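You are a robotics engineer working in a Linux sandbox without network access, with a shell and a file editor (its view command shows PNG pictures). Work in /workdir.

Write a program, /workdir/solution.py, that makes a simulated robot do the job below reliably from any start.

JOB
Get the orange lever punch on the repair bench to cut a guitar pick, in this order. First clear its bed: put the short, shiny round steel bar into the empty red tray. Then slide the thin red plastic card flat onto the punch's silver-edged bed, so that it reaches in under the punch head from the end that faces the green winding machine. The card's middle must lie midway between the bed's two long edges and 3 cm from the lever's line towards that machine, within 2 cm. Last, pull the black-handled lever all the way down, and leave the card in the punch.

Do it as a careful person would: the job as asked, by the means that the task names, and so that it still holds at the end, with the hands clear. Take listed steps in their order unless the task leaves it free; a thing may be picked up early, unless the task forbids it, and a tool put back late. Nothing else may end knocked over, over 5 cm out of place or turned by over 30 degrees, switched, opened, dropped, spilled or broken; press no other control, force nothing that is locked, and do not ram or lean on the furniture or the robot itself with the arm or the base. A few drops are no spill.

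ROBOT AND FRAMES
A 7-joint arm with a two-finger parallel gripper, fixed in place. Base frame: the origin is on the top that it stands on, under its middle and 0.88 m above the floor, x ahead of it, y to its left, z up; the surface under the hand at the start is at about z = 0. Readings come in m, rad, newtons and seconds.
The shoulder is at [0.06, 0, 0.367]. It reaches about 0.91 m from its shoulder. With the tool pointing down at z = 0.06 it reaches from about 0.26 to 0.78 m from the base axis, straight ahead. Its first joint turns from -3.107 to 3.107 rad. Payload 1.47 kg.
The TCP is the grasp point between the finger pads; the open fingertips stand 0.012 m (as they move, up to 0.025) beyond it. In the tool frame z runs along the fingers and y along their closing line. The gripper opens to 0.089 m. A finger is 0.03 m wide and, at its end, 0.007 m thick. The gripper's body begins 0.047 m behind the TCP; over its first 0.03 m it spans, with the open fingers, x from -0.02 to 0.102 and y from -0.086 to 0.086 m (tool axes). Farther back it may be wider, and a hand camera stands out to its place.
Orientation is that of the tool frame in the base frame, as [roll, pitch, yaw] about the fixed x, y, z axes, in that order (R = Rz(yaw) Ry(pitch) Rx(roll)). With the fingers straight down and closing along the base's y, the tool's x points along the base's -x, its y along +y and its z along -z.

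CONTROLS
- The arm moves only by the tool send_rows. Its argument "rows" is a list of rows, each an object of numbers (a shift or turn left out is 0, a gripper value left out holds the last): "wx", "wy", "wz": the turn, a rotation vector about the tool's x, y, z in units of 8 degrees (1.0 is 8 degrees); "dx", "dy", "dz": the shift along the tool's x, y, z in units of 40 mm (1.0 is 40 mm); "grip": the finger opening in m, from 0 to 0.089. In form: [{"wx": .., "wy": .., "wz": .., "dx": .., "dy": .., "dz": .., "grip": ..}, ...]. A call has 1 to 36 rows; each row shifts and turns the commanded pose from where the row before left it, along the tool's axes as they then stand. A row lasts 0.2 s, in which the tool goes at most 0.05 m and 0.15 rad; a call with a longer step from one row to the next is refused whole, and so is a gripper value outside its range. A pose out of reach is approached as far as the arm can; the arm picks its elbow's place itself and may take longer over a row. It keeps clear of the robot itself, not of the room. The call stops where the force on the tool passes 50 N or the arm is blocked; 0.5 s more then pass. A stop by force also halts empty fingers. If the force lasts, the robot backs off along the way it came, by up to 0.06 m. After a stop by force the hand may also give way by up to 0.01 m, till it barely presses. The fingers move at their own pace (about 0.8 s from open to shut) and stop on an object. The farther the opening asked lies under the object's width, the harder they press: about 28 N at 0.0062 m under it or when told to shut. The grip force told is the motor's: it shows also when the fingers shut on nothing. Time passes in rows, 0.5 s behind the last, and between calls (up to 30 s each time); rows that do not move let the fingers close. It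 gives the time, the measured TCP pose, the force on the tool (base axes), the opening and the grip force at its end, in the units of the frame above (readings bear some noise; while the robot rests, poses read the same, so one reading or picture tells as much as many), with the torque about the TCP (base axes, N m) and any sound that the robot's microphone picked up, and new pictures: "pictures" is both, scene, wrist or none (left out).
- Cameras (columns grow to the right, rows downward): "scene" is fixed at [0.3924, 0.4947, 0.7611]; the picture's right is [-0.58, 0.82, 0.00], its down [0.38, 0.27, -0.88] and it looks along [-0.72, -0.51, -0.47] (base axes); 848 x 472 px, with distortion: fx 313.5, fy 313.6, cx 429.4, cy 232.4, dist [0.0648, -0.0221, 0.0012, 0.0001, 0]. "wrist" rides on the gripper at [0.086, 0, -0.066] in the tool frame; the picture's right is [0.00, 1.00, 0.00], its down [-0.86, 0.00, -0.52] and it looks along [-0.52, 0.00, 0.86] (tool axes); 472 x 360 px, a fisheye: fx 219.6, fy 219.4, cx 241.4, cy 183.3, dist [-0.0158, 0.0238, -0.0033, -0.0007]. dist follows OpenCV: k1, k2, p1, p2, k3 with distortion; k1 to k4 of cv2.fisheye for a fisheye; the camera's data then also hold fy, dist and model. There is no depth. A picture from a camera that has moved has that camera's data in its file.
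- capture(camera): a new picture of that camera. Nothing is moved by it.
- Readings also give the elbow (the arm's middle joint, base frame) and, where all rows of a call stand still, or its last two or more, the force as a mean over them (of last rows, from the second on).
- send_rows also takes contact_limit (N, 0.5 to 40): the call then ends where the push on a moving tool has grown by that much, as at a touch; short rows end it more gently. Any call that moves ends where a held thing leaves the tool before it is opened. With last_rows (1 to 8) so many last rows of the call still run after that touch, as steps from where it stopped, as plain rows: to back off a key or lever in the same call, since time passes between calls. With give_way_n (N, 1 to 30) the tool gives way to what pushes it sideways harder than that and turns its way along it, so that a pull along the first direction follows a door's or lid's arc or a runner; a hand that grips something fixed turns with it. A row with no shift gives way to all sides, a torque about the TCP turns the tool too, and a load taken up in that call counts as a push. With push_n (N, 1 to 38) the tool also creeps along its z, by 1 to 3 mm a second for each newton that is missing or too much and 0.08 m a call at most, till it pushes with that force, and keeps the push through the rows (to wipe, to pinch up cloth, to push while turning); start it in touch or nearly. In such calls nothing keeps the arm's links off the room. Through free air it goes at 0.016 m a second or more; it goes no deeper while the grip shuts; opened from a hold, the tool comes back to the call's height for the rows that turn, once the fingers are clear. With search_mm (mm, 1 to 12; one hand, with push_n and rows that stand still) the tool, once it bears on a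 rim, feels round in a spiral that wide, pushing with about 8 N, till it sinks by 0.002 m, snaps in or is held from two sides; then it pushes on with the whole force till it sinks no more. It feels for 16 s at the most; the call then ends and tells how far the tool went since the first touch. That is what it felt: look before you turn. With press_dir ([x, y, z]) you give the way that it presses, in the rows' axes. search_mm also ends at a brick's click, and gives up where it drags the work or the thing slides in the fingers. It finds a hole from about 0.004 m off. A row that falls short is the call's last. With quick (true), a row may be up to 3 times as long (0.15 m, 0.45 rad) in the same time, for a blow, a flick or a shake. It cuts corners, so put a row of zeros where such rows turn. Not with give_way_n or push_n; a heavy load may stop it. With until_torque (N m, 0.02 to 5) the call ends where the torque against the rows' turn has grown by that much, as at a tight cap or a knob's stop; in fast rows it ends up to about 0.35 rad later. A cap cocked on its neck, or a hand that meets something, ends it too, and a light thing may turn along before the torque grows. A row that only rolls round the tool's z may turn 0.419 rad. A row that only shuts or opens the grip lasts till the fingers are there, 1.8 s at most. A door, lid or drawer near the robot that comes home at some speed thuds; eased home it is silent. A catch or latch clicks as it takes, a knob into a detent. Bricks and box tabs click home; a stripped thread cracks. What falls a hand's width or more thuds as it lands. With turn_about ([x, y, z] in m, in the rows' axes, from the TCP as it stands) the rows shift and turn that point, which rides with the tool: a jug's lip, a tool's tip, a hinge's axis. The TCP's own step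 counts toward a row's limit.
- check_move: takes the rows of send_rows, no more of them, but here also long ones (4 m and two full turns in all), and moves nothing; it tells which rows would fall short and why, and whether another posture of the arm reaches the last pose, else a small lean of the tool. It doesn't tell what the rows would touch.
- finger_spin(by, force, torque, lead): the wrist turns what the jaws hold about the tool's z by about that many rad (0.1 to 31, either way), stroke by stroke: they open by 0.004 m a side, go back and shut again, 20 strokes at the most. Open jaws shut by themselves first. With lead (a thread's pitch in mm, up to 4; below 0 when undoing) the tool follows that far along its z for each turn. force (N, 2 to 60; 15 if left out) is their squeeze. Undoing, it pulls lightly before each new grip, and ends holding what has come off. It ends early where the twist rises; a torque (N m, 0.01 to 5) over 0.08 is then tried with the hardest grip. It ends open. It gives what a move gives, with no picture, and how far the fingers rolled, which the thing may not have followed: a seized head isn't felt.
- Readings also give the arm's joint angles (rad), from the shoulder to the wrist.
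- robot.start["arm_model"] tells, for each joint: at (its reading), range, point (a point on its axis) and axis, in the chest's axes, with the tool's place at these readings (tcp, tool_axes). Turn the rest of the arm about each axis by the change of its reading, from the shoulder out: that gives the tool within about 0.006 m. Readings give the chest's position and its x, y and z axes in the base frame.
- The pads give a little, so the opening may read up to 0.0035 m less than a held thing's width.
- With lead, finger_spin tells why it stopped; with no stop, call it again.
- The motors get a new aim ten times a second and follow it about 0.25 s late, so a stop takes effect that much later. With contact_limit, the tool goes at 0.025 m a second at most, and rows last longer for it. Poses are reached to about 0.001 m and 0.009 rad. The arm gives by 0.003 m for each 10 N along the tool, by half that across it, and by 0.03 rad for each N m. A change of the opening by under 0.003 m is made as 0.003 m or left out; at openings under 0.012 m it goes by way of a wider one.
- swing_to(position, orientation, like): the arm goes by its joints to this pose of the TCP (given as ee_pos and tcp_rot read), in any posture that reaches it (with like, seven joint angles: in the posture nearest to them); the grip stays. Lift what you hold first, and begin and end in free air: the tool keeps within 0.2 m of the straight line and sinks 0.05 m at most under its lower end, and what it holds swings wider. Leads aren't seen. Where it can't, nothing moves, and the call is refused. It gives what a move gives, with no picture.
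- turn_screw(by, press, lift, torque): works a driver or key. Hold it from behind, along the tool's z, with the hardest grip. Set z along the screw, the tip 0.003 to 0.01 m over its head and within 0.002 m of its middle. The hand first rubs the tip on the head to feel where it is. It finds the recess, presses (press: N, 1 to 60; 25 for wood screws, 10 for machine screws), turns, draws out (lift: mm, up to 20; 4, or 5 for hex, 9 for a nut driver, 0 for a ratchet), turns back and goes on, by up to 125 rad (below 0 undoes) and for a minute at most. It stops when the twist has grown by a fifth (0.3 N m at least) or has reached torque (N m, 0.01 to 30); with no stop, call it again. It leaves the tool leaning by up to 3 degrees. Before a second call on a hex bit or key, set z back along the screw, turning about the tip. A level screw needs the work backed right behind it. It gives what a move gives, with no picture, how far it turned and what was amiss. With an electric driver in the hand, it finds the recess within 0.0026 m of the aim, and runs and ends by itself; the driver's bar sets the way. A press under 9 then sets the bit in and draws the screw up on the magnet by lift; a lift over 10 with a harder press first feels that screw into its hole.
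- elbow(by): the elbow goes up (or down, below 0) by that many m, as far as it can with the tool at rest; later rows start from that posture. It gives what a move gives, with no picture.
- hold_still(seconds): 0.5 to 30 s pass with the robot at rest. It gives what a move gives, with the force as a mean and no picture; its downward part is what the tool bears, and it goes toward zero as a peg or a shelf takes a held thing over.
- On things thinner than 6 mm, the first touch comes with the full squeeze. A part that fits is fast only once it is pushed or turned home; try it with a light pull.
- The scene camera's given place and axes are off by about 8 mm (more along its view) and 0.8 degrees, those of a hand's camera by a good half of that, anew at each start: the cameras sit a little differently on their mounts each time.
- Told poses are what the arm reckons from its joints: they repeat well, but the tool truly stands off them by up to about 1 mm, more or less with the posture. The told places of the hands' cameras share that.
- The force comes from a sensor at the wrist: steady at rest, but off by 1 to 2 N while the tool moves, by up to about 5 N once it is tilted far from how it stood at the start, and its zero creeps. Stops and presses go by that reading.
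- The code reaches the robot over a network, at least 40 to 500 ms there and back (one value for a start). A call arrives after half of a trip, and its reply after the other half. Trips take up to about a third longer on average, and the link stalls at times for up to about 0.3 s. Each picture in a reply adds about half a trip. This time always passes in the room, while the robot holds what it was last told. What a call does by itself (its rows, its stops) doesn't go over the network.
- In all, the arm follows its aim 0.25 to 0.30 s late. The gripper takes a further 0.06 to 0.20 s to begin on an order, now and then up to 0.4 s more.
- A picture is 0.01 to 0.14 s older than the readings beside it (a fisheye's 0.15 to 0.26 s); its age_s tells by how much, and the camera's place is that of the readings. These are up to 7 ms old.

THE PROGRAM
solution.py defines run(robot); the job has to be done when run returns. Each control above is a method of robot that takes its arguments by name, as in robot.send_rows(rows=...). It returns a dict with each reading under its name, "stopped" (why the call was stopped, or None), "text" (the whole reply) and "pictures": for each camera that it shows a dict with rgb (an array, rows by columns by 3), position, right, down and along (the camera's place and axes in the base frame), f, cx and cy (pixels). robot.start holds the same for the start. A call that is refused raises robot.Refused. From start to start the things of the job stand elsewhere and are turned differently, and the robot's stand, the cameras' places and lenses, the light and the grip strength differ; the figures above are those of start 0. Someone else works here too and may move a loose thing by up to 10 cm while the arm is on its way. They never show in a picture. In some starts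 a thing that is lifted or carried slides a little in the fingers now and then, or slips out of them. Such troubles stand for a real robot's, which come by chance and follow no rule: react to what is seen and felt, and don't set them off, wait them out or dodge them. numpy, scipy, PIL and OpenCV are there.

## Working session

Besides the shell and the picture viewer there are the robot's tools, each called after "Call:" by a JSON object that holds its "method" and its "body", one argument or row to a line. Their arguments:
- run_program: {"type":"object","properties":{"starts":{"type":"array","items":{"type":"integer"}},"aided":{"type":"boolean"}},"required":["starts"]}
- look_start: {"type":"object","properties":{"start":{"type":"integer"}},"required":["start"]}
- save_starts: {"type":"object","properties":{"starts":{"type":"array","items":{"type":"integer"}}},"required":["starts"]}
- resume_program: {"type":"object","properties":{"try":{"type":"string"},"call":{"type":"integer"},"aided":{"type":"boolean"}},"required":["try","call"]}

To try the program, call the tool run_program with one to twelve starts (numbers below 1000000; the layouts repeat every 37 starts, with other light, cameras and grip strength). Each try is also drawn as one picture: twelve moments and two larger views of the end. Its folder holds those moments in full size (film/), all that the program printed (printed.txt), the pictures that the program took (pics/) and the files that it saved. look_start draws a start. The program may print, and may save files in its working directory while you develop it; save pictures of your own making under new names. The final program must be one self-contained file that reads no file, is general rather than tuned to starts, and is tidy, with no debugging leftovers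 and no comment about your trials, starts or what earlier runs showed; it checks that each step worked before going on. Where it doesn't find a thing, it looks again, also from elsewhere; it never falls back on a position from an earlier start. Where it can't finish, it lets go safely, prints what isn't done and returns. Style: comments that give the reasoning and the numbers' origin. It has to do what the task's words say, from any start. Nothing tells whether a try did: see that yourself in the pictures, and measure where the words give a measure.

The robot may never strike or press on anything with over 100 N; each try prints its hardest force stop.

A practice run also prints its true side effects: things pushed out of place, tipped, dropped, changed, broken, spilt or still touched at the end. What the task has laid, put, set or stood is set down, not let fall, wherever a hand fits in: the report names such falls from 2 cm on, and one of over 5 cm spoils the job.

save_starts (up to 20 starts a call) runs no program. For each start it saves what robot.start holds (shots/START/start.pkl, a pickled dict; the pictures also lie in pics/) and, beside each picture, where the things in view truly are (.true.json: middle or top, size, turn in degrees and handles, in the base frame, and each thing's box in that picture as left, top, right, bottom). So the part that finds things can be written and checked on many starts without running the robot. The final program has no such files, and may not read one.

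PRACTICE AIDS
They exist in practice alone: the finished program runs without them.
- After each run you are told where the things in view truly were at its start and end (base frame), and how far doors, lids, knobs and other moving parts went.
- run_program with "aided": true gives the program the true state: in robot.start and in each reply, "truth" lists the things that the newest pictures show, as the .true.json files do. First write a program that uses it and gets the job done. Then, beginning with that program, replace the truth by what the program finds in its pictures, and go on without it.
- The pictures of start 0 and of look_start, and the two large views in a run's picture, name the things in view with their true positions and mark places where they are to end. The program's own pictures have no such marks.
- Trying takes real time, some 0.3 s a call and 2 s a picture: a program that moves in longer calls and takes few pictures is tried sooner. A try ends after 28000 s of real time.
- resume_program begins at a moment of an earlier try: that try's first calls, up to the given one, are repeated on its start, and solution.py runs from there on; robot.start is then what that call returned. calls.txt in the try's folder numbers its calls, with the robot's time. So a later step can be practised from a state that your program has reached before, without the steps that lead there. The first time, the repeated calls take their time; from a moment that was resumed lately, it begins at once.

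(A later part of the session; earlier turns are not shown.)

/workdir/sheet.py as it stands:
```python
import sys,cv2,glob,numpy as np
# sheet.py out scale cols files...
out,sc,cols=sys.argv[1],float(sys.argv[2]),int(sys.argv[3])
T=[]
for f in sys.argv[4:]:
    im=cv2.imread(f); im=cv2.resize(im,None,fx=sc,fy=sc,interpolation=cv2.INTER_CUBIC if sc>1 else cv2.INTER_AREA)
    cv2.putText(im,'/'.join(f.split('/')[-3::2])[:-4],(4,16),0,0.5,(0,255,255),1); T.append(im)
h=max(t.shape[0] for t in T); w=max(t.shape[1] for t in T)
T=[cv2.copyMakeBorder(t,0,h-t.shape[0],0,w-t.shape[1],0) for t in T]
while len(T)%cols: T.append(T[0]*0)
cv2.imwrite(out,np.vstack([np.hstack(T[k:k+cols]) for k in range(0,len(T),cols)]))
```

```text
[  31.1] swing  tcp(local) [-0.0468  0.0198  0.2445] err [1.  0.1 0.2] 0.002 F [0.0, 0.1, -0.2] gap 0.0224 gf 0.0 q [-1.26  0.07 -0.12  2.18  0.01  1.03 -0.91] dq 0.09
[  35.7] swing  tcp(local) [-0.1396  0.1991  0.1046] err [ 0.4  0.3 -0.3] 0.002 F [0.1, -0.2, -0.1] gap 0.0224 gf 0.0 q [-1.5   0.43 -0.09  2.31  0.02  1.24  1.53] dq 0.07

start 3: the program ran to its end; ended at 30 s after 17 calls; force stops 0; side effects: none; picture: runs/010_start3/film.png
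truly, at the start (base frame, m): steel tone bar middle [0.513, -0.125, 0.052], turned -5.0 degrees; reject tray middle [0.339, 0.11, 0.015], turned -19.0 degrees; celluloid blank middle [0.212, -0.071, 0.022], turned -45.0 degrees; pick punch bed top [0.499, -0.123, 0.04], turned -135.0 degrees; pick punch lever middle [0.442, -0.103, 0.155], turned to -0.0 degrees (shut 0.0, open 27.0)
truly, at the end (base frame, m): steel tone bar middle [0.513, -0.125, 0.052], turned -5.0 degrees; reject tray middle [0.339, 0.11, 0.015], turned -19.0 degrees; celluloid blank middle [0.212, -0.071, 0.022], turned -45.0 degrees; pick punch bed top [0.499, -0.123, 0.04], turned -135.0 degrees; pick punch lever middle [0.442, -0.103, 0.155], turned to -0.0 degrees (shut 0.0, open 27.0); guitar polish tin middle [0.212, -0.071, 0.011], turned -45.0 degrees; sponge middle [0.467, 0.156, 0.016]; felt dauber middle [0.244, 0.308, 0.029], turned -45.0 degrees; pickup winder crank middle [0.642, 0.034, 0.122], turned to 0.0 degrees (shut 0.0, open 360.0)
truly, parts that move: pick punch lever turns from 0 (shut) to 27 (open) degrees: -0 at the start, -0 to -0 on the way, -0 at the end; pickup winder crank turns from 0 (shut) to 360 (open) degrees: 0 at the start, 0 to 0 on the way, 0 at the end; pickup bobbin turns from 0 (shut) to 360 (open) degrees: -0 at the start, -0 to -0 on the way, -0 at the end; pickup winder zero button slides from 0 (shut) to 3 (open) mm: -0 at the start, -0 to -0 on the way, -0 at the end; turntable start button slides from 0 (shut) to 3 (open) mm: -0 at the start, -0 to -0 on the way, -0 at the end
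[   1.5] grip   tcp(local) [0.0498 0.3029 0.5282] F [0.1, 0.0, -0.1] gap 0.0397 gf 0.1 q [ 1.08 -0.72 -0.36  2.01 -0.24  1.81 -2.39]
[   3.0] swing  tcp(local) [0.0928 0.2687 0.4148] err [-0.2  0.1 -0.4] 0.006 F [0.0, 0.0, 0.1] gap 0.0397 gf 0.1 q [ 0.62 -0.49 -0.24  2.22 -0.04  1.48 -2.39] dq 0.01
[   4.5] swing  tcp(local) [0.0696 0.1994 0.2794] err [ 0.1 -0.7 -0.6] 0.005 F [-0.2, 0.3, 0.0] gap 0.0397 gf 0.0 q [ 0.16 -0.27 -0.12  2.45  0.17  1.14 -2.39] dq 0.00
[   6.1] grip   tcp(local) [0.0702 0.2    0.2806] F [-0.1, 0.4, 0.1] gap 0.0883 gf 0.0 q [ 0.16 -0.28 -0.12  2.45  0.17  1.14 -2.39]
[   8.9] swing  tcp(local) [0.0389 0.1306 0.3002] err [-0.2 -0.3  0.2] 0.003 F [0.1, 0.2, 0.1] gap 0.0883 gf 0.1 q [-0.05 -0.27 -0.06  2.39  0.1   1.13 -1.25] dq 0.00
[  12.2] swing  tcp(local) [-0.0016  0.0742  0.2617] err [ 0.3  0.  -0.2] 0.004 F [-0.1, 0.1, 0.2] gap 0.0883 gf 0.0 q [-0.34 -0.18  0.06  2.42  0.09  0.96  0.82] dq 0.03
[  14.4] swing  tcp(local) [-0.0904  0.04    0.2199] err [-0.3 -0.3 -0.1] 0.002 F [-0.1, 0.0, 0.2] gap 0.0883 gf 0.1 q [-0.54 -0.16  0.04  2.55  0.01  0.75  1.86] dq 0.06
[  17.7] swing  tcp(local) [0.0109 0.0606 0.2086] err [0.5 0.4 0.2] 0.007 F [-0.1, 0.0, 0.1] gap 0.0883 gf 0.0 q [-0.3  -0.05  0.06  2.47  0.01  0.73  0.22] dq 0.01
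[  19.9] swing  tcp(local) [0.0901 0.0102 0.1994] err [-0.1  0.2 -0.6] 0.006 F [-0.3, 0.2, 0.1] gap 0.0883 gf 0.1 q [-0.2   0.22  0.06  2.16 -0.02  0.76 -0.92] dq 0.01
[  22.2] grip   tcp(local) [0.0897 0.01   0.1997] F [-0.2, 0.0, 0.1] gap 0.0224 gf 0.0 q [-0.2   0.22  0.06  2.17 -0.02  0.76 -0.92]
[  25.1] swing  tcp(local) [0.0894 0.0076 0.2417] err [0.2 0.1 0.4] 0.002 F [0.2, 0.1, 0.1] gap 0.0224 gf 0.1 q [-0.2   0.15  0.06  2.12 -0.02  0.87 -0.93] dq 0.00
[  27.9] swing  tcp(local) [-0.1441  0.1212  0.2063] err [-0.9 -0.1 -0.6] 0.007 F [-0.6, 0.8, -0.2] gap 0.0224 gf 0.1 q [-0.36  0.01 -0.24  2.4   0.02  1.27  0.72] dq 0.13
[  29.8] swing  tcp(local) [-0.1394  0.1996  0.1045] err [-0.1  1.  -0.4] 0.002 F [-0.3, 1.1, -0.1] gap 0.0224 gf 0.0 q [-0.5   0.35 -0.12  2.46  0.17  1.18  1.59] dq 0.03

start 5: the program ran to its end; ended at 33 s after 16 calls; force stops 0; side effects: none; picture: runs/010_start5/film.png
truly, at the start (base frame, m): steel tone bar middle [0.172, -0.446, 0.05], turned -14.0 degrees; reject tray middle [0.197, -0.158, 0.015], turned 164.0 degrees; celluloid blank middle [0.0, -0.2, 0.022], turned -90.0 degrees; pick punch bed top [0.166, -0.44, 0.04], turned 180.0 degrees; pick punch lever middle [0.14, -0.385, 0.155], turned to -0.0 degrees (shut 0.0, open 27.0); pickup winder crank middle [0.378, -0.43, 0.122], turned to 0.0 degrees (shut 0.0, open 360.0); pickup bobbin middle [0.518, -0.42, 0.1], turned to -0.0 degrees (shut 0.0, open 360.0)
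truly, at the end (base frame, m): steel tone bar middle [0.172, -0.446, 0.05], turned -14.0 degrees; reject tray middle [0.197, -0.158, 0.015], turned 164.0 degrees; celluloid blank middle [0.0, -0.2, 0.022], turned -90.0 degrees; pick punch bed top [0.166, -0.44, 0.04], turned 180.0 degrees; pick punch lever middle [0.14, -0.385, 0.155], turned to -0.0 degrees (shut 0.0, open 27.0); guitar polish tin middle [0.0, -0.2, 0.011], turned -90.0 degrees; sponge middle [0.34, -0.22, 0.016]; felt dauber middle [0.29, 0.045, 0.029], turned -90.0 degrees; pickup winder crank middle [0.378, -0.43, 0.122], turned to 0.0 degrees (shut 0.0, open 360.0)
truly, parts that move: pick punch lever turns from 0 (shut) to 27 (open) degrees: -0 at the start, -0 to -0 on the way, -0 at the end; pickup winder crank turns from 0 (shut) to 360 (open) degrees: 0 at the start, 0 to 0 on the way, 0 at the end; pickup bobbin turns from 0 (shut) to 360 (open) degrees: -0 at the start, -0 to -0 on the way, -0 at the end; pickup winder zero button slides from 0 (shut) to 3 (open) mm: -0 at the start, -0 to -0 on the way, -0 at the end
[   1.4] grip   tcp(local) [0.193  0.1189 0.4676] F [0.0, 0.1, 0.0] gap 0.04 gf 0.1 q [-0.71 -0.18 -0.14  1.83 -0.02  1.49  2.3 ]
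[   5.1] swing  tcp(local) [0.1278 0.1421 0.3741] err [ 0.2 -0.5  0.2] 0.004 F [-0.1, 0.1, 0.1] gap 0.04 gf 0.0 q [-0.72 -0.3  -0.24  2.19 -0.01  1.36 -0.15] dq 0.01
[   8.7] swing  tcp(local) [0.0703 0.2    0.2802] err [ 0.3 -0.   0.2] 0.004 F [-0.3, 0.2, 0.0] gap 0.04 gf 0.0 q [-0.73 -0.44 -0.34  2.55 -0.02  1.21 -2.59] dq 0.02
[  10.2] grip   tcp(local) [0.0703 0.1999 0.2802] F [-0.2, 0.2, 0.0] gap 0.0876 gf 0.0 q [-0.73 -0.44 -0.34  2.55 -0.02  1.21 -2.59]
[  13.8] swing  tcp(local) [0.0056 0.1063 0.2541] err [-0.   0.4 -0.5] 0.002 F [-0.1, 0.2, 0.0] gap 0.0876 gf 0.0 q [-1.13 -0.26 -0.21  2.51 -0.02  0.98 -0.51] dq 0.05
[  17.1] swing  tcp(local) [-0.09    0.0398  0.2201] err [ 0.  -0.2  0.1] 0.002 F [-0.1, 0.0, 0.1] gap 0.0876 gf 0.1 q [-1.45 -0.07 -0.15  2.45 -0.02  0.76  1.56] dq 0.17
[  19.7] swing  tcp(local) [0.0274 0.0658 0.2955] err [-0.1 -0.   0.6] 0.004 F [-0.1, 0.2, -0.3] gap 0.0876 gf 0.1 q [-1.26 -0.22 -0.03  2.36  0.01  1.01  0.45] dq 0.02
[  22.4] swing  tcp(local) [0.0894 0.0101 0.2002] err [-0.6  0.1  0.2] 0.004 F [0.1, 0.0, -0.1] gap 0.0876 gf 0.1 q [-1.24  0.16  0.05  2.25 -0.01  0.73 -1.19] dq 0.01
[  24.4] grip   tcp(local) [0.0903 0.0103 0.2002] F [0.0, 0.0, 0.0] gap 0.0216 gf 0.1 q [-1.24  0.16  0.05  2.25 -0.01  0.73 -1.18]
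[  28.3] swing  tcp(local) [0.0263 0.0848 0.2855] err [-0.   0.3 -0.1] 0.003 F [-0.2, 0.2, -0.1] gap 0.0216 gf 0.1 q [-1.24 -0.1  -0.03  2.25 -0.01  1.22 -0.52] dq 0.07
[  30.1] swing  tcp(local) [-0.0929  0.1225  0.219 ] err [-0.3 -0.1 -0. ] 0.005 F [-0.6, 0.5, -0.1] gap 0.0216 gf 0.0 q [-1.38  0.   -0.19  2.35 -0.06  1.23  0.29] dq 0.13
[  32.3] swing  tcp(local) [-0.1401  0.1987  0.105 ] err [-0.1 -0.1  0.1] 0.005 F [-0.5, 0.7, 0.1] gap 0.0216 gf 0.1 q [-1.58  0.44 -0.13  2.3  -0.06  1.24  1.46] dq 0.06

start 10: the program ran to its end; ended at 33 s after 16 calls; force stops 0; side effects: none; picture: runs/010_start10/film.png
truly, at the start (base frame, m): steel tone bar middle [0.285, -0.44, 0.053], turned -90.0 degrees; reject tray middle [0.299, -0.252, 0.015], turned 100.0 degrees; celluloid blank middle [0.1, -0.2, 0.022], turned -90.0 degrees; pick punch bed top [0.266, -0.44, 0.04], turned -180.0 degrees; pick punch lever middle [0.24, -0.385, 0.155], turned to -0.0 degrees (shut 0.0, open 27.0); vinyl record middle [-0.24, -0.44, 0.394], turned -90.0 degrees; empty record sleeve middle [-0.24, -0.44, 0.392], turned -90.0 degrees
truly, at the end (base frame, m): steel tone bar middle [0.285, -0.44, 0.053], turned -90.0 degrees; reject tray middle [0.299, -0.252, 0.015], turned 100.0 degrees; celluloid blank middle [0.1, -0.2, 0.022], turned -90.0 degrees; pick punch bed top [0.266, -0.44, 0.04], turned -180.0 degrees; pick punch lever middle [0.24, -0.385, 0.155], turned to -0.0 degrees (shut 0.0, open 27.0); guitar polish tin middle [0.1, -0.2, 0.011], turned -90.0 degrees; sponge middle [0.44, -0.22, 0.016]; turntable start button middle [-0.252, -0.217, -0.042], slid to -0.0 (shut 0.0, open 0.003); felt dauber middle [0.39, 0.045, 0.029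], turned -90.0 degrees; pickup winder crank middle [0.478, -0.43, 0.122], turned to 0.0 degrees (shut 0.0, open 360.0)
truly, parts that move: pick punch lever turns from 0 (shut) to 27 (open) degrees: -0 at the start, -0 to -0 on the way, -0 at the end; pickup winder crank turns from 0 (shut) to 360 (open) degrees: 0 at the start, 0 to 0 on the way, 0 at the end; pickup bobbin turns from 0 (shut) to 360 (open) degrees: -0 at the start, -0 to -0 on the way, -0 at the end; pickup winder zero button slides from 0 (shut) to 3 (open) mm: -0 at the start, -0 to -0 on the way, -0 at the end; turntable start button slides from 0 (shut) to 3 (open) mm: -0 at the start, -0 to -0 on the way, -0 at the end
[   1.6] grip   tcp(local) [-0.1332 -0.0704  0.4511] F [0.1, -0.1, -0.1] gap 0.0395 gf 0.1 q [-1.47  0.13 -0.01  1.53  0.    1.48  1.66]
[   5.2] swing  tcp(local) [0.0236 0.1037 0.3941] err [-0.3  0.5  0.1] 0.003 F [0.1, -0.1, 0.0] gap 0.0395 gf 0.1 q [-1.05 -0.22 -0.02  2.06  0.09  1.39 -0.55] dq 0.01
[   8.4] swing  tcp(local) [0.0702 0.2001 0.2799] err [ 0.2  0.1 -0.1] 0.003 F [0.2, 0.0, 0.0] gap 0.0395 gf 0.1 q [-0.72 -0.21 -0.14  2.38  0.14  1.16 -2.49] dq 0.07
[  10.0] grip   tcp(local) [0.0704 0.2    0.2799] F [0.1, -0.3, 0.0] gap 0.0879 gf 0.3 q [-0.72 -0.21 -0.14  2.38  0.14  1.16 -2.49]
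[  12.8] swing  tcp(local) [0.0247 0.143  0.3315] err [-0.1 -0.7  0.5] 0.005 F [0.0, -0.2, -0.1] gap 0.0879 gf 0.0 q [-0.89 -0.25 -0.13  2.26  0.08  1.28 -1.32] dq 0.01
[  17.3] swing  tcp(local) [-0.0905  0.0403  0.2197] err [-0.5  0.3 -0.3] 0.003 F [0.1, 0.1, 0.0] gap 0.0879 gf 0.0 q [-1.19 -0.04 -0.16  2.42 -0.01  0.76  1.79] dq 0.11
[  20.3] swing  tcp(local) [0.0153 0.0595 0.2594] err [-0.1  0.   0.2] 0.003 F [0.0, 0.0, 0.1] gap 0.0879 gf 0.1 q [-1.   -0.06 -0.1   2.32  0.01  0.87  0.56] dq 0.08
[  23.0] swing  tcp(local) [0.0904 0.01   0.1996] err [ 0.4 -0.  -0.4] 0.006 F [0.2, 0.2, 0.0] gap 0.0879 gf 0.1 q [-1.08  0.29  0.07  2.06 -0.04  0.79 -0.99] dq 0.03
[  25.0] grip   tcp(local) [0.0902 0.0101 0.1996] F [0.1, 0.0, 0.0] gap 0.0221 gf 0.0 q [-1.08  0.29  0.07  2.06 -0.04  0.79 -0.98]
[  28.0] swing  tcp(local) [0.0458 0.0685 0.2816] err [ 0.  -0.4  0.5] 0.004 F [0.0, -0.2, 0.5] gap 0.0221 gf 0.1 q [-1.05  0.06 -0.    2.07  0.05  1.18 -0.41] dq 0.11
[  30.1] swing  tcp(local) [-0.0767  0.1091  0.2446] err [-0.2  0.2 -0.4] 0.006 F [0.0, -0.2, 0.3] gap 0.0221 gf 0.1 q [-1.3   0.11  0.01  2.14  0.02  1.4   0.61] dq 0.05
[  32.2] swing  tcp(local) [-0.1399  0.1994  0.1042] err [ 0.1  0.6 -0.7] 0.005 F [-0.1, -0.4, -0.4] gap 0.0221 gf 0.1 q [-1.46  0.44 -0.01  2.31  0.08  1.24  1.61] dq 0.05

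start 11: the program crashed; ended at 2 s after 2 calls; force stops 0; side effects: none; picture: runs/010_start11/film.png
truly, at the start (base frame, m): steel tone bar middle [0.428, 0.274, 0.052], turned -126.0 degrees; reject tray middle [0.278, 0.256, 0.015], turned 95.0 degrees; celluloid blank middle [0.2, 0.1, 0.022], turned 0.0 degrees; pick punch bed top [0.44, 0.266, 0.04], turned -90.0 degrees; pick punch lever middle [0.385, 0.24, 0.155], turned to -0.0 degrees (shut 0.0, open 27.0); vinyl record middle [0.44, -0.24, 0.394], turned 0.0 degrees; empty record sleeve middle [0.44, -0.24, 0.392], turned 0.0 degrees
truly, at the end (base frame, m): steel tone bar middle [0.428, 0.274, 0.052], turned -126.0 degrees; reject tray middle [0.278, 0.256, 0.015], turned 95.0 degrees; celluloid blank middle [0.2, 0.1, 0.022], turned 0.0 degrees; pick punch bed top [0.44, 0.266, 0.04], turned -90.0 degrees; pick punch lever middle [0.385, 0.24, 0.155], turned to -0.0 degrees (shut 0.0, open 27.0); vinyl record middle [0.44, -0.24, 0.394], turned 0.0 degrees; empty record sleeve middle [0.44, -0.24, 0.392], turned 0.0 degrees
truly, parts that move: pick punch lever turns from 0 (shut) to 27 (open) degrees: -0 at the start, -0 to -0 on the way, -0 at the end
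[   1.6] grip   tcp(local) [-0.2798  0.1222  0.4997] F [0.0, 0.1, -0.1] gap 0.04 gf 0.2 q [-1.34 -0.96  0.56  2.09  0.48  1.9   2.31]
Traceback (most recent call last):
  File "solution.py", line 409, in run
    view([0.07, 0.20, 0.28], tool_axes(turn(U, 0.25) @ -UP, U))
    ~~~~^^^^^^^^^^^^^^^^^^^^^^^^^^^^^^^^^^^^^^^^^^^^^^^^^^^^^^^
  File "solution.py", line 406, in view
    hand.travel([(P.to_base(p), R)])
    ~~~~~~~~~~~^^^^^^^^^^^^^^^^^^^^^
  File "solution.py", line 370, in travel
    self.now = self.robot.swing_to(position=tcp[0].tolist(), like=q.tolist(),
               ~~~~~~~~~~~~~~~~~~~^^^^^^^^^^^^^^^^^^^^^^^^^^^^^^^^^^^^^^^^^^^
Refused: it found no way there; nothing moved

start 12: the program ran to its end; ended at 30 s after 16 calls; force stops 0; side effects: none; picture: runs/010_start12/film.png
truly, at the start (base frame, m): steel tone bar middle [0.185, -0.44, 0.053], turned -90.0 degrees; reject tray middle [0.295, -0.095, 0.015], turned -177.0 degrees; celluloid blank middle [0.0, -0.2, 0.022], turned -90.0 degrees; pick punch bed top [0.166, -0.44, 0.04], turned 180.0 degrees; pick punch lever middle [0.14, -0.385, 0.155], turned to -0.0 degrees (shut 0.0, open 27.0); vinyl record middle [-0.34, -0.44, 0.394], turned -90.0 degrees; empty record sleeve middle [-0.34, -0.44, 0.392], turned -90.0 degrees
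truly, at the end (base frame, m): steel tone bar middle [0.185, -0.44, 0.053], turned -90.0 degrees; reject tray middle [0.295, -0.095, 0.015], turned -177.0 degrees; celluloid blank middle [0.0, -0.2, 0.022], turned -90.0 degrees; pick punch bed top [0.166, -0.44, 0.04], turned 180.0 degrees; pick punch lever middle [0.14, -0.385, 0.155], turned to -0.0 degrees (shut 0.0, open 27.0); guitar polish tin middle [0.0, -0.2, 0.011], turned -90.0 degrees; sponge middle [0.34, -0.22, 0.016]; felt dauber middle [0.29, 0.045, 0.029], turned -90.0 degrees
truly, parts that move: pick punch lever turns from 0 (shut) to 27 (open) degrees: -0 at the start, -0 to -0 on the way, -0 at the end; pickup winder crank turns from 0 (shut) to 360 (open) degrees: 0 at the start, 0 to 0 on the way, 0 at the end; pickup winder zero button slides from 0 (shut) to 3 (open) mm: -0 at the start, -0 to -0 on the way, -0 at the end; pickup bobbin turns from 0 (shut) to 360 (open) degrees: -0 at the start, -0 to -0 on the way, -0 at the end; turntable start button slides from 0 (shut) to 3 (open) mm: -0 at the start, -0 to -0 on the way, -0 at the end
[   1.4] grip   tcp(local) [-0.1502  0.0244  0.5331] F [0.0, 0.0, 0.0] gap 0.0397 gf 0.0 q [-1.75 -0.13  0.01  1.59  0.    1.68  1.4 ]
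[   4.5] swing  tcp(local) [-0.0197  0.0724  0.4095] err [ 0.2 -0.2 -0.6] 0.002 F [0.3, 0.0, -0.2] gap 0.0397 gf 0.1 q [-1.28 -0.28 -0.13  2.07  0.    1.45 -0.61] dq 0.03
[   7.7] swing  tcp(local) [0.0705 0.2001 0.28  ] err [0.5 0.1 0. ] 0.002 F [0.7, -0.2, -0.2] gap 0.0397 gf 0.0 q [-0.75 -0.43 -0.32  2.55 -0.01  1.22 -2.6 ] dq 0.00
[   8.9] grip   tcp(local) [0.0698 0.2004 0.2798] F [0.4, -0.2, -0.3] gap 0.0883 gf 0.0 q [-0.75 -0.43 -0.32  2.55 -0.01  1.22 -2.6 ]
[  12.4] swing  tcp(local) [0.0056 0.1061 0.2541] err [ 0.1 -0.2  0.2] 0.001 F [0.3, 0.1, 0.3] gap 0.0883 gf 0.2 q [-1.14 -0.25 -0.19  2.5  -0.02  0.98 -0.52] dq 0.05
[  15.5] swing  tcp(local) [-0.0903  0.0397  0.2198] err [-0.3 -0.3 -0.2] 0.002 F [-0.1, 0.2, -0.2] gap 0.0883 gf 0.1 q [-1.48 -0.07 -0.12  2.45 -0.01  0.75  1.56] dq 0.14
[  18.1] swing  tcp(local) [0.0279 0.0659 0.2951] err [ 0.  -0.   0.4] 0.004 F [0.2, 0.3, -0.1] gap 0.0883 gf 0.1 q [-1.28 -0.22 -0.01  2.37  0.02  1.01  0.44] dq 0.02
[  20.8] swing  tcp(local) [0.0901 0.0093 0.2001] err [ 0.1 -0.7  0.1] 0.005 F [0.0, 0.4, -0.1] gap 0.0883 gf 0.0 q [-1.16  0.16 -0.03  2.24  0.01  0.74 -1.2 ] dq 0.07
[  22.5] grip   tcp(local) [0.0899 0.0095 0.2002] F [0.0, 0.3, -0.1] gap 0.0219 gf 0.0 q [-1.16  0.16 -0.03  2.24  0.01  0.74 -1.2 ]
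[  26.0] swing  tcp(local) [0.0254 0.0839 0.2859] err [-0.6  0.1 -0.1] 0.005 F [0.3, 0.3, -0.3] gap 0.0219 gf 0.1 q [-1.16 -0.1  -0.11  2.24 -0.02  1.23 -0.51] dq 0.08
[  27.8] swing  tcp(local) [-0.0933  0.1227  0.2196] err [0.  0.6 0.1] 0.006 F [0.6, 0.0, -0.2] gap 0.0219 gf 0.1 q [-1.31  0.   -0.27  2.34 -0.06  1.23  0.29] dq 0.17
[  29.9] swing  tcp(local) [-0.1401  0.199   0.1051] err [-0.1  0.2  0.2] 0.004 F [2.0, -0.1, -1.2] gap 0.0219 gf 0.1 q [-1.58  0.44 -0.13  2.3  -0.06  1.24  1.46] dq 0.06

start 20: the program ran to its end; ended at 38 s after 17 calls; force stops 0; side effects: none; picture: runs/010_start20/film.png
truly, at the start (base frame, m): steel tone bar middle [0.522, -0.124, 0.052], turned 108.0 degrees; reject tray middle [0.296, 0.076, 0.015], turned -144.0 degrees; celluloid blank middle [0.212, -0.071, 0.022], turned -45.0 degrees; pick punch bed top [0.499, -0.123, 0.04], turned -135.0 degrees; pick punch lever middle [0.442, -0.103, 0.155], turned to -0.0 degrees (shut 0.0, open 27.0)
truly, at the end (base frame, m): steel tone bar middle [0.522, -0.124, 0.052], turned 108.0 degrees; reject tray middle [0.296, 0.076, 0.015], turned -144.0 degrees; celluloid blank middle [0.212, -0.071, 0.022], turned -45.0 degrees; pick punch bed top [0.499, -0.123, 0.04], turned -135.0 degrees; pick punch lever middle [0.442, -0.103, 0.155], turned to -0.0 degrees (shut 0.0, open 27.0); guitar polish tin middle [0.212, -0.071, 0.011], turned -45.0 degrees; sponge middle [0.467, 0.156, 0.016]; felt dauber middle [0.244, 0.308, 0.029], turned -45.0 degrees; pickup winder crank middle [0.642, 0.034, 0.122], turned to 0.0 degrees (shut 0.0, open 360.0)
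truly, parts that move: pick punch lever turns from 0 (shut) to 27 (open) degrees: -0 at the start, -0 to -0 on the way, -0 at the end; pickup winder crank turns from 0 (shut) to 360 (open) degrees: 0 at the start, 0 to 0 on the way, 0 at the end; pickup winder zero button slides from 0 (shut) to 3 (open) mm: -0 at the start, -0 to -0 on the way, -0 at the end; pickup bobbin turns from 0 (shut) to 360 (open) degrees: -0 at the start, -0 to -0 on the way, -0 at the end
[   1.6] grip   tcp(local) [-0.0428  0.1869  0.4881] F [-0.2, -0.1, 0.0] gap 0.04 gf 0.1 q [-1.34 -0.99  0.56  2.13  0.49  1.88  2.3 ]
[   5.7] swing  tcp(local) [-0.0053  0.16    0.4218] err [0.3 0.1 0.1] 0.004 F [0.0, -0.1, 0.2] gap 0.04 gf 0.1 q [-0.66 -0.62  0.3   2.29  0.33  1.51 -0.05] dq 0.06
[   9.5] swing  tcp(local) [0.0701 0.2004 0.2802] err [-0.2  0.4  0.2] 0.004 F [-0.4, 0.0, 0.3] gap 0.04 gf 0.0 q [-0.09 -0.28  0.12  2.44  0.23  1.16 -2.45] dq 0.01
[  11.4] grip   tcp(local) [0.0702 0.2003 0.2803] F [-0.1, 0.0, 0.1] gap 0.0883 gf 0.0 q [-0.09 -0.28  0.12  2.44  0.23  1.16 -2.44]
[  14.7] swing  tcp(local) [0.0381 0.1299 0.2998] err [ 0.6 -0.3 -0.4] 0.005 F [0.0, 0.1, 0.3] gap 0.0883 gf 0.1 q [-0.24 -0.27  0.11  2.39  0.14  1.13 -1.29] dq 0.00
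[  18.3] swing  tcp(local) [-0.0033  0.0745  0.2615] err [-0.3 -0.4 -0.2] 0.005 F [-0.1, 0.2, 0.0] gap 0.0883 gf 0.1 q [-0.45 -0.18  0.17  2.42  0.12  0.96  0.79] dq 0.02
[  20.6] swing  tcp(local) [-0.0902  0.0397  0.2199] err [ 0.  -0.4 -0.1] 0.004 F [-0.1, 0.1, 0.0] gap 0.0883 gf 0.1 q [-0.64 -0.16  0.15  2.55  0.04  0.75  1.83] dq 0.05
[  24.4] swing  tcp(local) [0.0114 0.0617 0.2086] err [-0.1  0.2 -0.2] 0.004 F [0.1, -0.1, 0.0] gap 0.0883 gf 0.1 q [-0.39 -0.05  0.16  2.47  0.04  0.73  0.2 ] dq 0.02
[  27.0] swing  tcp(local) [0.0906 0.0099 0.2   ] err [ 0.5  0.4 -0. ] 0.002 F [0.0, -0.1, 0.0] gap 0.0883 gf 0.1 q [-0.26  0.22  0.11  2.16 -0.04  0.76 -0.91] dq 0.02
[  29.3] grip   tcp(local) [0.0906 0.01   0.2001] F [0.2, 0.0, 0.3] gap 0.0223 gf 0.1 q [-0.26  0.22  0.11  2.16 -0.03  0.76 -0.91]
[  32.2] swing  tcp(local) [0.0899 0.0063 0.2421] err [ 0.6 -0.1 -0.1] 0.004 F [0.2, -0.3, -0.1] gap 0.0223 gf 0.0 q [-0.26  0.15  0.11  2.12 -0.03  0.87 -0.92] dq 0.00
[  35.2] swing  tcp(local) [-0.1435  0.1211  0.207 ] err [-0.6  0.1  0. ] 0.002 F [-0.4, 0.2, 0.3] gap 0.0223 gf 0.0 q [-0.41  0.01 -0.19  2.39  0.01  1.28  0.72] dq 0.09
[  37.4] swing  tcp(local) [-0.1401  0.1989  0.1044] err [-0.1  0.  -0.5] 0.004 F [-0.6, 0.2, 0.2] gap 0.0223 gf 0.0 q [-0.47  0.36 -0.14  2.45  0.18  1.18  1.58] dq 0.06

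start 21: the program ran to its end; ended at 31 s after 15 calls; force stops 0; side effects: none; picture: runs/010_start21/film.png
truly, at the start (base frame, m): steel tone bar middle [0.223, -0.46, 0.052], turned 126.0 degrees; reject tray middle [0.204, -0.167, 0.015], turned -93.0 degrees; celluloid blank middle [0.05, -0.2, 0.022], turned -90.0 degrees; pick punch bed top [0.216, -0.44, 0.04], turned -180.0 degrees; pick punch lever middle [0.19, -0.385, 0.155], turned to -0.0 degrees (shut 0.0, open 27.0); pickup winder crank middle [0.428, -0.43, 0.122], turned to 0.0 degrees (shut 0.0, open 360.0)
truly, at the end (base frame, m): steel tone bar middle [0.223, -0.46, 0.052], turned 126.0 degrees; reject tray middle [0.204, -0.167, 0.015], turned -93.0 degrees; celluloid blank middle [0.05, -0.2, 0.022], turned -90.0 degrees; pick punch bed top [0.216, -0.44, 0.04], turned -180.0 degrees; pick punch lever middle [0.19, -0.385, 0.155], turned to -0.0 degrees (shut 0.0, open 27.0); guitar polish tin middle [0.05, -0.2, 0.011], turned -90.0 degrees; sponge middle [0.39, -0.22, 0.016]; felt dauber middle [0.34, 0.045, 0.029], turned -90.0 degrees
truly, parts that move: pick punch lever turns from 0 (shut) to 27 (open) degrees: -0 at the start, -0 to -0 on the way, -0 at the end; pickup winder crank turns from 0 (shut) to 360 (open) degrees: 0 at the start, 0 to 0 on the way, 0 at the end; pickup bobbin turns from 0 (shut) to 360 (open) degrees: -0 at the start, -0 to -0 on the way, -0 at the end; pickup winder zero button slides from 0 (shut) to 3 (open) mm: -0 at the start, -0 to -0 on the way, -0 at the end; turntable start button slides from 0 (shut) to 3 (open) mm: -0 at the start, -0 to -0 on the way, -0 at the end
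[   1.5] grip   tcp(local) [0.07   0.1373 0.4792] F [0.1, -0.1, 0.0] gap 0.0396 gf 0.1 q [-1.04 -0.37  0.04  1.97  0.02  1.54  2.14]
[   7.7] swing  tcp(local) [0.0702 0.1996 0.2799] err [ 0.2 -0.4 -0.1] 0.005 F [-0.1, -0.2, 0.0] gap 0.0396 gf 0.0 q [-0.78 -0.32 -0.18  2.48  0.1   1.18 -2.56] dq 0.02
[   9.2] grip   tcp(local) [0.0702 0.1996 0.2799] F [-0.1, -0.2, -0.1] gap 0.0881 gf 0.2 q [-0.78 -0.32 -0.18  2.48  0.1   1.18 -2.56]
[  12.8] swing  tcp(local) [0.0039 0.1067 0.2498] err [ 0.2  0.1 -0.3] 0.005 F [0.2, 0.4, 0.0] gap 0.0881 gf 0.0 q [-1.1  -0.19 -0.11  2.46  0.04  0.97 -0.44] dq 0.05
[  16.0] swing  tcp(local) [-0.0905  0.0403  0.2195] err [-0.5  0.3 -0.5] 0.005 F [0.1, -0.1, 0.0] gap 0.0881 gf 0.0 q [-1.32 -0.06 -0.16  2.44 -0.01  0.76  1.68] dq 0.21
[  18.6] swing  tcp(local) [0.0267 0.0658 0.2949] err [ 0.  -0.1 -0.5] 0.005 F [-0.2, 0.2, 0.0] gap 0.0881 gf 0.1 q [-1.08 -0.16 -0.1   2.31 -0.    1.01  0.57] dq 0.08
[  21.4] swing  tcp(local) [0.0902 0.0099 0.1996] err [ 0.2 -0.1 -0.4] 0.006 F [-0.3, 0.0, 0.1] gap 0.0881 gf 0.1 q [-1.17  0.22  0.07  2.17 -0.02  0.75 -1.09] dq 0.04
[  23.4] grip   tcp(local) [0.0901 0.0102 0.1996] F [-0.3, 0.0, 0.0] gap 0.0216 gf 0.0 q [-1.17  0.22  0.07  2.17 -0.02  0.75 -1.08]
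[  26.9] swing  tcp(local) [0.025  0.0838 0.2846] err [0.3 0.1 0.1] 0.004 F [0.0, 0.0, -0.4] gap 0.0216 gf 0.0 q [-1.15 -0.05 -0.01  2.19  0.01  1.22 -0.42] dq 0.08
[  29.0] swing  tcp(local) [-0.0824  0.1144  0.2367] err [-0.1 -0.3 -0.2] 0.004 F [0.0, 0.0, -0.1] gap 0.0216 gf 0.1 q [-1.4   0.12 -0.03  2.17  0.01  1.42  0.6 ] dq 0.00
[  30.9] swing  tcp(local) [-0.1404  0.1986  0.1048] err [-0.4 -0.2 -0.1] 0.003 F [-0.3, -0.1, 0.1] gap 0.0216 gf 0.0 q [-1.47  0.43 -0.12  2.31  0.03  1.24  1.51] dq 0.05

start 29: the program ran to its end; ended at 32 s after 16 calls; force stops 0; side effects: none; picture: runs/010_start29/film.png
truly, at the start (base frame, m): steel tone bar middle [0.176, -0.433, 0.052], turned 66.0 degrees; reject tray middle [0.258, -0.072, 0.015], turned -29.0 degrees; celluloid blank middle [0.0, -0.2, 0.022], turned -90.0 degrees; pick punch bed top [0.166, -0.44, 0.04], turned -180.0 degrees; pick punch lever middle [0.14, -0.385, 0.155], turned to -0.0 degrees (shut 0.0, open 27.0)
truly, at the end (base frame, m): steel tone bar middle [0.176, -0.433, 0.052], turned 66.0 degrees; reject tray middle [0.258, -0.072, 0.015], turned -29.0 degrees; celluloid blank middle [0.0, -0.2, 0.022], turned -90.0 degrees; pick punch lever middle [0.14, -0.385, 0.155], turned to -0.0 degrees (shut 0.0, open 27.0); guitar polish tin middle [0.0, -0.2, 0.011], turned -90.0 degrees; sponge middle [0.34, -0.22, 0.016]; turntable start button middle [-0.352, -0.217, -0.042], slid to -0.0 (shut 0.0, open 0.003); felt dauber middle [0.29, 0.045, 0.029], turned -90.0 degrees; pickup winder crank middle [0.378, -0.43, 0.122], turned to 0.0 degrees (shut 0.0, open 360.0)
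truly, parts that move: pick punch lever turns from 0 (shut) to 27 (open) degrees: -0 at the start, -0 to -0 on the way, -0 at the end; pickup winder crank turns from 0 (shut) to 360 (open) degrees: 0 at the start, 0 to 0 on the way, 0 at the end; pickup bobbin turns from 0 (shut) to 360 (open) degrees: -0 at the start, -0 to -0 on the way, -0 at the end; pickup winder zero button slides from 0 (shut) to 3 (open) mm: -0 at the start, -0 to -0 on the way, -0 at the end; turntable start button slides from 0 (shut) to 3 (open) mm: -0 at the start, -0 to -0 on the way, -0 at the end
[   1.4] grip   tcp(local) [0.2866 0.2541 0.5061] F [0.1, 0.0, 0.0] gap 0.04 gf 0.0 q [-0.91 -0.21  0.37  1.73  0.08  1.6   2.6 ]
[   5.2] swing  tcp(local) [0.1763 0.1843 0.3988] err [-0.4 -0.1 -0.1] 0.004 F [-0.1, 0.3, 0.1] gap 0.04 gf 0.2 q [-0.8  -0.32 -0.    2.14  0.03  1.41  0.01] dq 0.03
[   8.9] swing  tcp(local) [0.07   0.2003 0.2802] err [-0.   0.3  0.2] 0.002 F [-0.2, 0.3, -0.2] gap 0.04 gf 0.1 q [-0.73 -0.43 -0.35  2.55 -0.02  1.22 -2.59] dq 0.02
[  10.3] grip   tcp(local) [0.07   0.2002 0.2802] F [-0.2, 0.4, -0.3] gap 0.0881 gf 0.0 q [-0.73 -0.43 -0.35  2.55 -0.02  1.22 -2.59]
[  13.7] swing  tcp(local) [0.0054 0.1059 0.2543] err [-0.1 -0.1  0.1] 0.002 F [-0.1, 0.4, -0.2] gap 0.0881 gf 0.1 q [-1.12 -0.25 -0.21  2.5  -0.02  0.99 -0.51] dq 0.05
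[  16.8] swing  tcp(local) [-0.0901  0.0403  0.2198] err [-0.1  0.3 -0.2] 0.004 F [0.0, 0.1, 0.2] gap 0.0881 gf 0.1 q [-1.43 -0.07 -0.17  2.45 -0.01  0.76  1.56] dq 0.19
[  19.3] swing  tcp(local) [0.0285 0.0662 0.2957] err [0.9 0.2 0.9] 0.003 F [-0.2, -0.1, -0.1] gap 0.0881 gf 0.1 q [-1.26 -0.22 -0.03  2.36  0.    1.01  0.45] dq 0.01
[  21.9] swing  tcp(local) [0.0904 0.01   0.1998] err [ 0.4  0.  -0.2] 0.004 F [-0.1, 0.0, 0.1] gap 0.0881 gf 0.0 q [-1.25  0.16  0.06  2.24 -0.01  0.74 -1.19] dq 0.03
[  23.7] grip   tcp(local) [0.0903 0.0101 0.1999] F [0.0, 0.0, 0.0] gap 0.0226 gf 0.0 q [-1.25  0.16  0.06  2.24 -0.01  0.74 -1.19]
[  27.4] swing  tcp(local) [0.0269 0.0838 0.2856] err [ 0.2  0.  -0. ] 0.004 F [-0.1, 0.4, -0.5] gap 0.0226 gf 0.2 q [-1.26 -0.1  -0.02  2.24 -0.01  1.23 -0.52] dq 0.07
[  29.2] swing  tcp(local) [-0.0927  0.1229  0.2189] err [-0.4  0.7 -0.1] 0.003 F [-0.3, 0.5, -0.5] gap 0.0226 gf 0.1 q [-1.4   0.01 -0.18  2.34 -0.06  1.23  0.29] dq 0.13
[  31.4] swing  tcp(local) [-0.1401  0.1985  0.1049] err [-0.1 -0.3  0. ] 0.003 F [-0.6, 1.0, -1.4] gap 0.0226 gf 0.0 q [-1.57  0.44 -0.14  2.3  -0.06  1.24  1.46] dq 0.07

start 35: the program ran to its end; ended at 36 s after 16 calls; force stops 0; side effects: none; picture: runs/010_start35/film.png
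truly, at the start (base frame, m): steel tone bar middle [0.187, -0.432, 0.052], turned -177.0 degrees; reject tray middle [0.141, -0.238, 0.015], turned -108.0 degrees; celluloid blank middle [0.0, -0.2, 0.022], turned -90.0 degrees; pick punch bed top [0.166, -0.44, 0.04], turned -180.0 degrees; pick punch lever middle [0.14, -0.385, 0.155], turned to -0.0 degrees (shut 0.0, open 27.0); pickup winder crank middle [0.378, -0.43, 0.122], turned to 0.0 degrees (shut 0.0, open 360.0)
truly, at the end (base frame, m): steel tone bar middle [0.187, -0.432, 0.052], turned -177.0 degrees; reject tray middle [0.141, -0.238, 0.015], turned -108.0 degrees; celluloid blank middle [0.0, -0.2, 0.022], turned -90.0 degrees; pick punch lever middle [0.14, -0.385, 0.155], turned to -0.0 degrees (shut 0.0, open 27.0); guitar polish tin middle [0.0, -0.2, 0.011], turned -90.0 degrees; sponge middle [0.34, -0.22, 0.016]; turntable start button middle [-0.352, -0.217, -0.042], slid to -0.0 (shut 0.0, open 0.003); felt dauber middle [0.29, 0.045, 0.029], turned -90.0 degrees; pickup winder crank middle [0.378, -0.43, 0.122], turned to 0.0 degrees (shut 0.0, open 360.0)
truly, parts that move: pick punch lever turns from 0 (shut) to 27 (open) degrees: -0 at the start, -0 to -0 on the way, -0 at the end; pickup winder crank turns from 0 (shut) to 360 (open) degrees: 0 at the start, 0 to 0 on the way, 0 at the end; pickup bobbin turns from 0 (shut) to 360 (open) degrees: -0 at the start, -0 to -0 on the way, -0 at the end; pickup winder zero button slides from 0 (shut) to 3 (open) mm: -0 at the start, -0 to -0 on the way, -0 at the end; turntable start button slides from 0 (shut) to 3 (open) mm: -0 at the start, -0 to -0 on the way, -0 at the end
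[   1.3] grip   tcp(local) [0.1385 0.074  0.5026] F [-0.2, 0.0, 0.0] gap 0.0395 gf 0.1 q [-1.08 -0.15  0.04  1.7   0.01  1.59  2.1 ]
[   5.1] swing  tcp(local) [0.1024 0.1189 0.3936] err [-0.5  0.1 -0.3] 0.005 F [0.3, -0.3, 0.2] gap 0.0395 gf 0.1 q [-0.89 -0.29 -0.16  2.13 -0.01  1.4  -0.24] dq 0.03
[   8.8] swing  tcp(local) [0.07   0.2003 0.28  ] err [-0.   0.3  0. ] 0.001 F [0.2, -0.2, -0.1] gap 0.0395 gf 0.0 q [-0.73 -0.43 -0.34  2.55 -0.01  1.22 -2.59] dq 0.03
[  10.5] grip   tcp(local) [0.0701 0.2001 0.2801] F [0.5, -0.3, -0.2] gap 0.0879 gf 0.1 q [-0.73 -0.43 -0.34  2.55 -0.01  1.22 -2.59]
[  14.5] swing  tcp(local) [0.0051 0.106  0.2547] err [-0.2  0.1  0.4] 0.004 F [-0.1, -0.2, -0.2] gap 0.0879 gf 0.1 q [-1.12 -0.25 -0.21  2.5  -0.02  0.99 -0.51] dq 0.05
[  17.9] swing  tcp(local) [-0.0899  0.0399  0.2202] err [ 0.1 -0.1  0.2] 0.002 F [-0.1, 0.1, 0.1] gap 0.0879 gf 0.0 q [-1.44 -0.07 -0.15  2.45 -0.01  0.76  1.56] dq 0.18
[  20.9] swing  tcp(local) [0.0275 0.0663 0.2946] err [ 0.1  0.3 -0.2] 0.003 F [0.1, -0.1, 0.3] gap 0.0879 gf 0.1 q [-1.26 -0.22 -0.03  2.37  0.01  1.01  0.45] dq 0.02
[  23.8] swing  tcp(local) [0.0901 0.0105 0.2001] err [0.1 0.5 0.1] 0.002 F [-0.2, -0.1, 0.0] gap 0.0879 gf 0.1 q [-1.25  0.16  0.06  2.24 -0.01  0.74 -1.18] dq 0.02
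[  26.5] grip   tcp(local) [0.0899 0.0105 0.2   ] F [-0.2, -0.1, 0.3] gap 0.0221 gf 0.1 q [-1.25  0.16  0.05  2.24 -0.01  0.74 -1.18]
[  30.6] swing  tcp(local) [0.0262 0.0835 0.286 ] err [ 0.2 -0.5  0.7] 0.005 F [0.6, -0.9, -0.3] gap 0.0221 gf 0.1 q [-1.25 -0.1  -0.02  2.24 -0.01  1.23 -0.52] dq 0.07
[  32.6] swing  tcp(local) [-0.0928  0.1231  0.219 ] err [0.  0.7 0.1] 0.003 F [0.9, -0.3, -0.7] gap 0.0221 gf 0.0 q [-1.39  0.   -0.18  2.34 -0.06  1.23  0.29] dq 0.13
[  35.1] swing  tcp(local) [-0.1398  0.1985  0.1047] err [ 0.2 -0.3 -0.2] 0.004 F [1.6, -0.7, -1.7] gap 0.0221 gf 0.1 q [-1.58  0.44 -0.13  2.3  -0.06  1.24  1.47] dq 0.06
```

```bash
cd /workdir && F=""; for s in 0 3 20 29; do F="$F $(ls runs/010_start$s/pics/*_wrist.png | tail -4)"; done; python3 sheet.py v/a.png 1.0 4 $F
```

```text
(no output)
```

View /workdir/v/a.png

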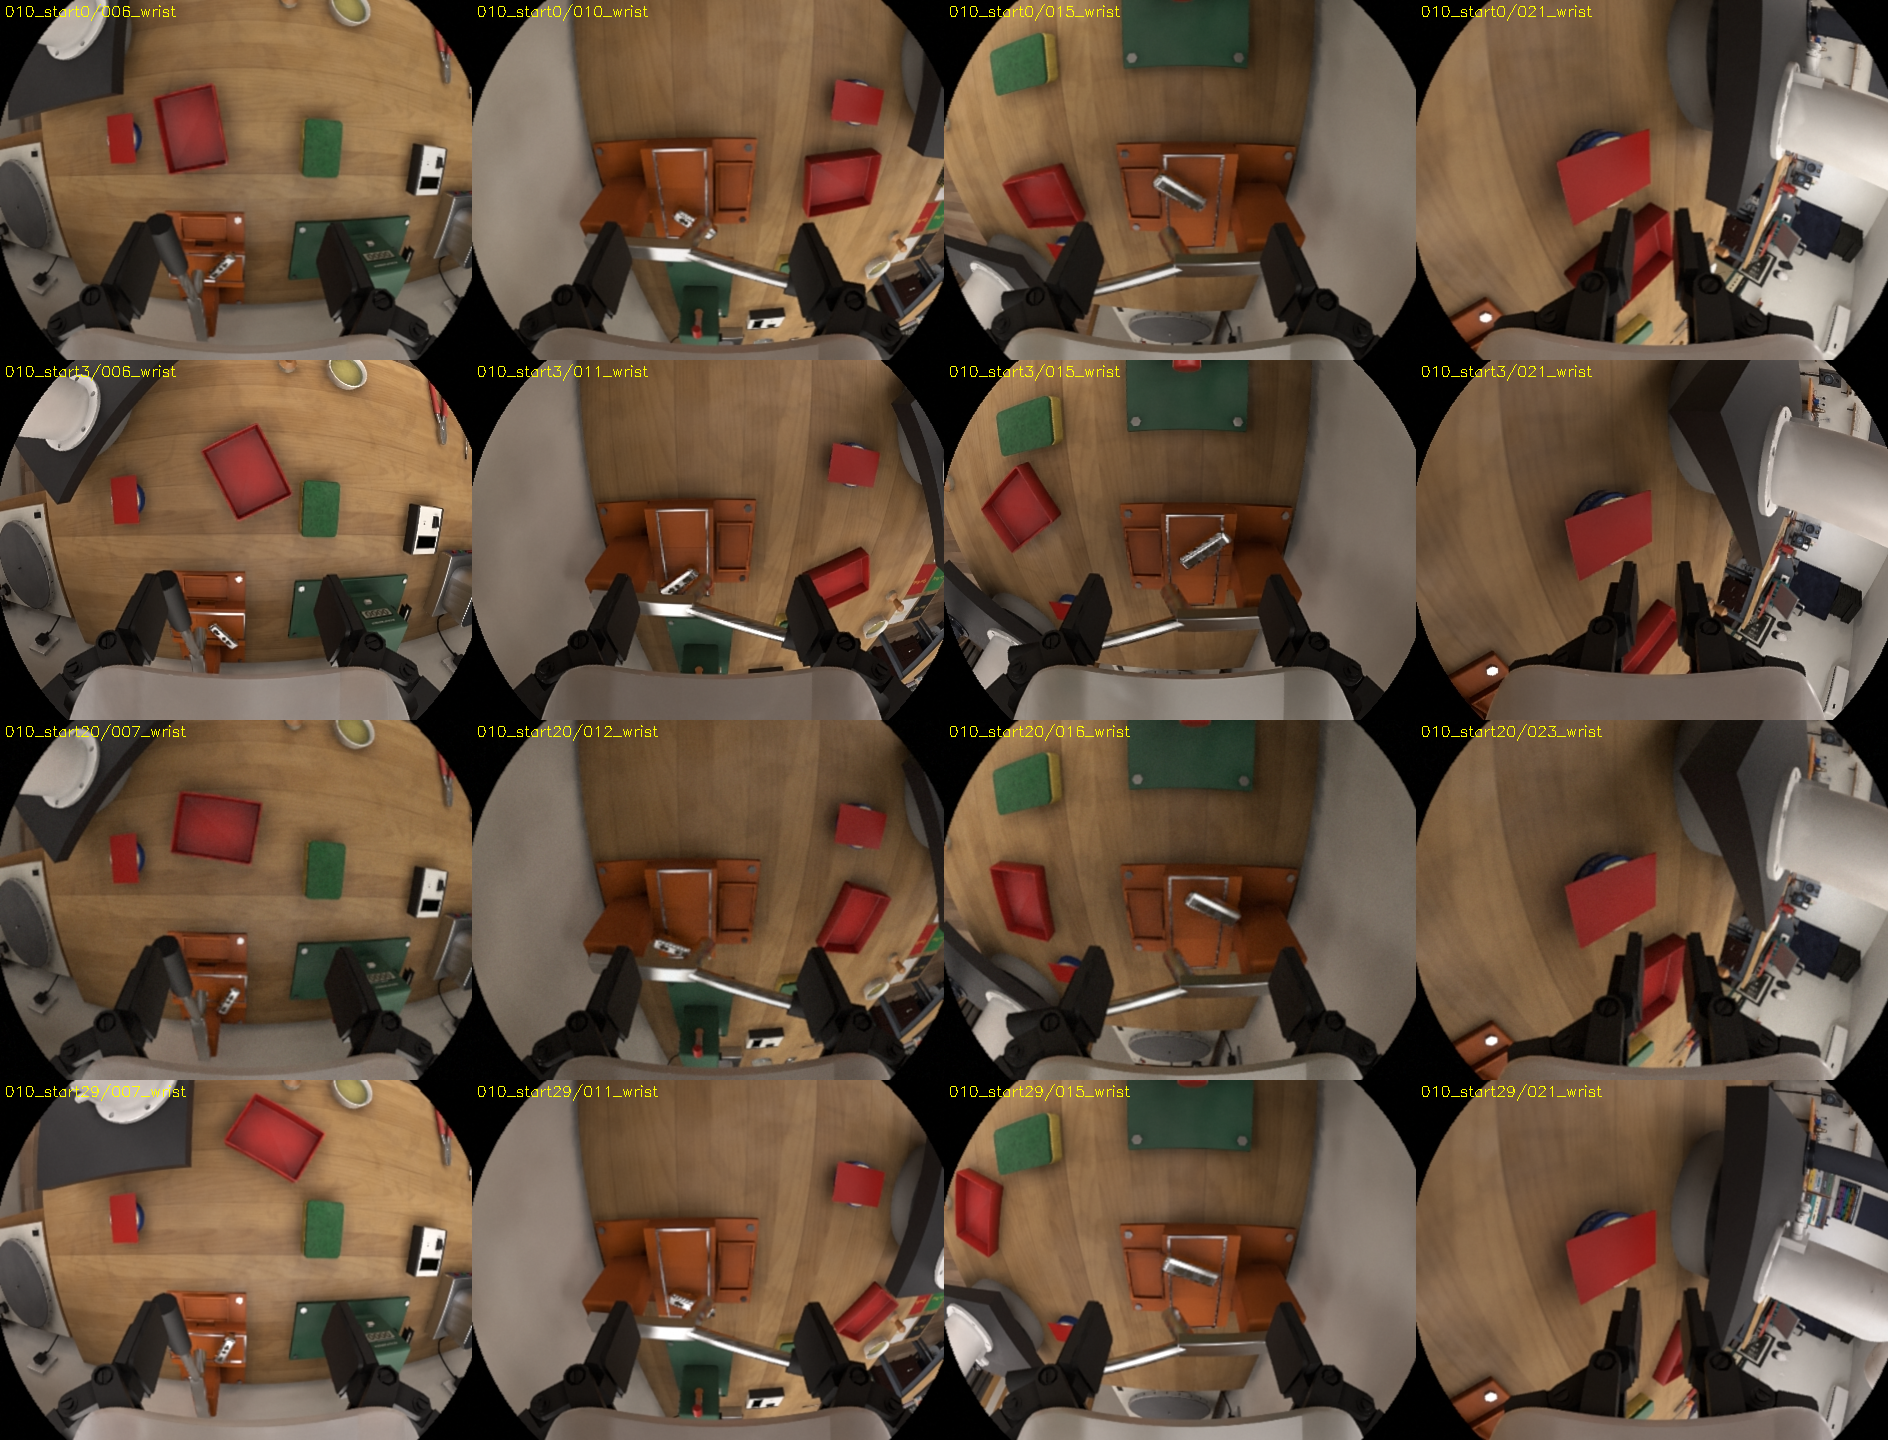

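```bash
cd /workdir && cat > c3.py <<'E'
from env import *
import glob
rows=[]
for s,k in ((20,0),(20,2),(29,2)):
    f=sorted(glob.glob(f'runs/010_start{s}/pics/*_wrist.png'))[1:][k]
    im=cv2.imread(f); L=np.log(cv2.GaussianBlur(im.astype(np.float32),(0,0),0.7)+8); b,g,r=L[...,0],L[...,1],L[...,2]
    cm=lambda x,lo,hi: cv2.applyColorMap(np.clip((x-lo)/(hi-lo)*255,0,255).astype(np.uint8),cv2.COLORMAP_JET)
    rows.append(np.hstack([im,cm(r-b,-0.4,1.6),cm(r-g-abs(g-b),-0.5,1.0)]))
cv2.imwrite('v/a.png',np.vstack(rows))
E
python3 c3.py
```

```text
(no output)
```

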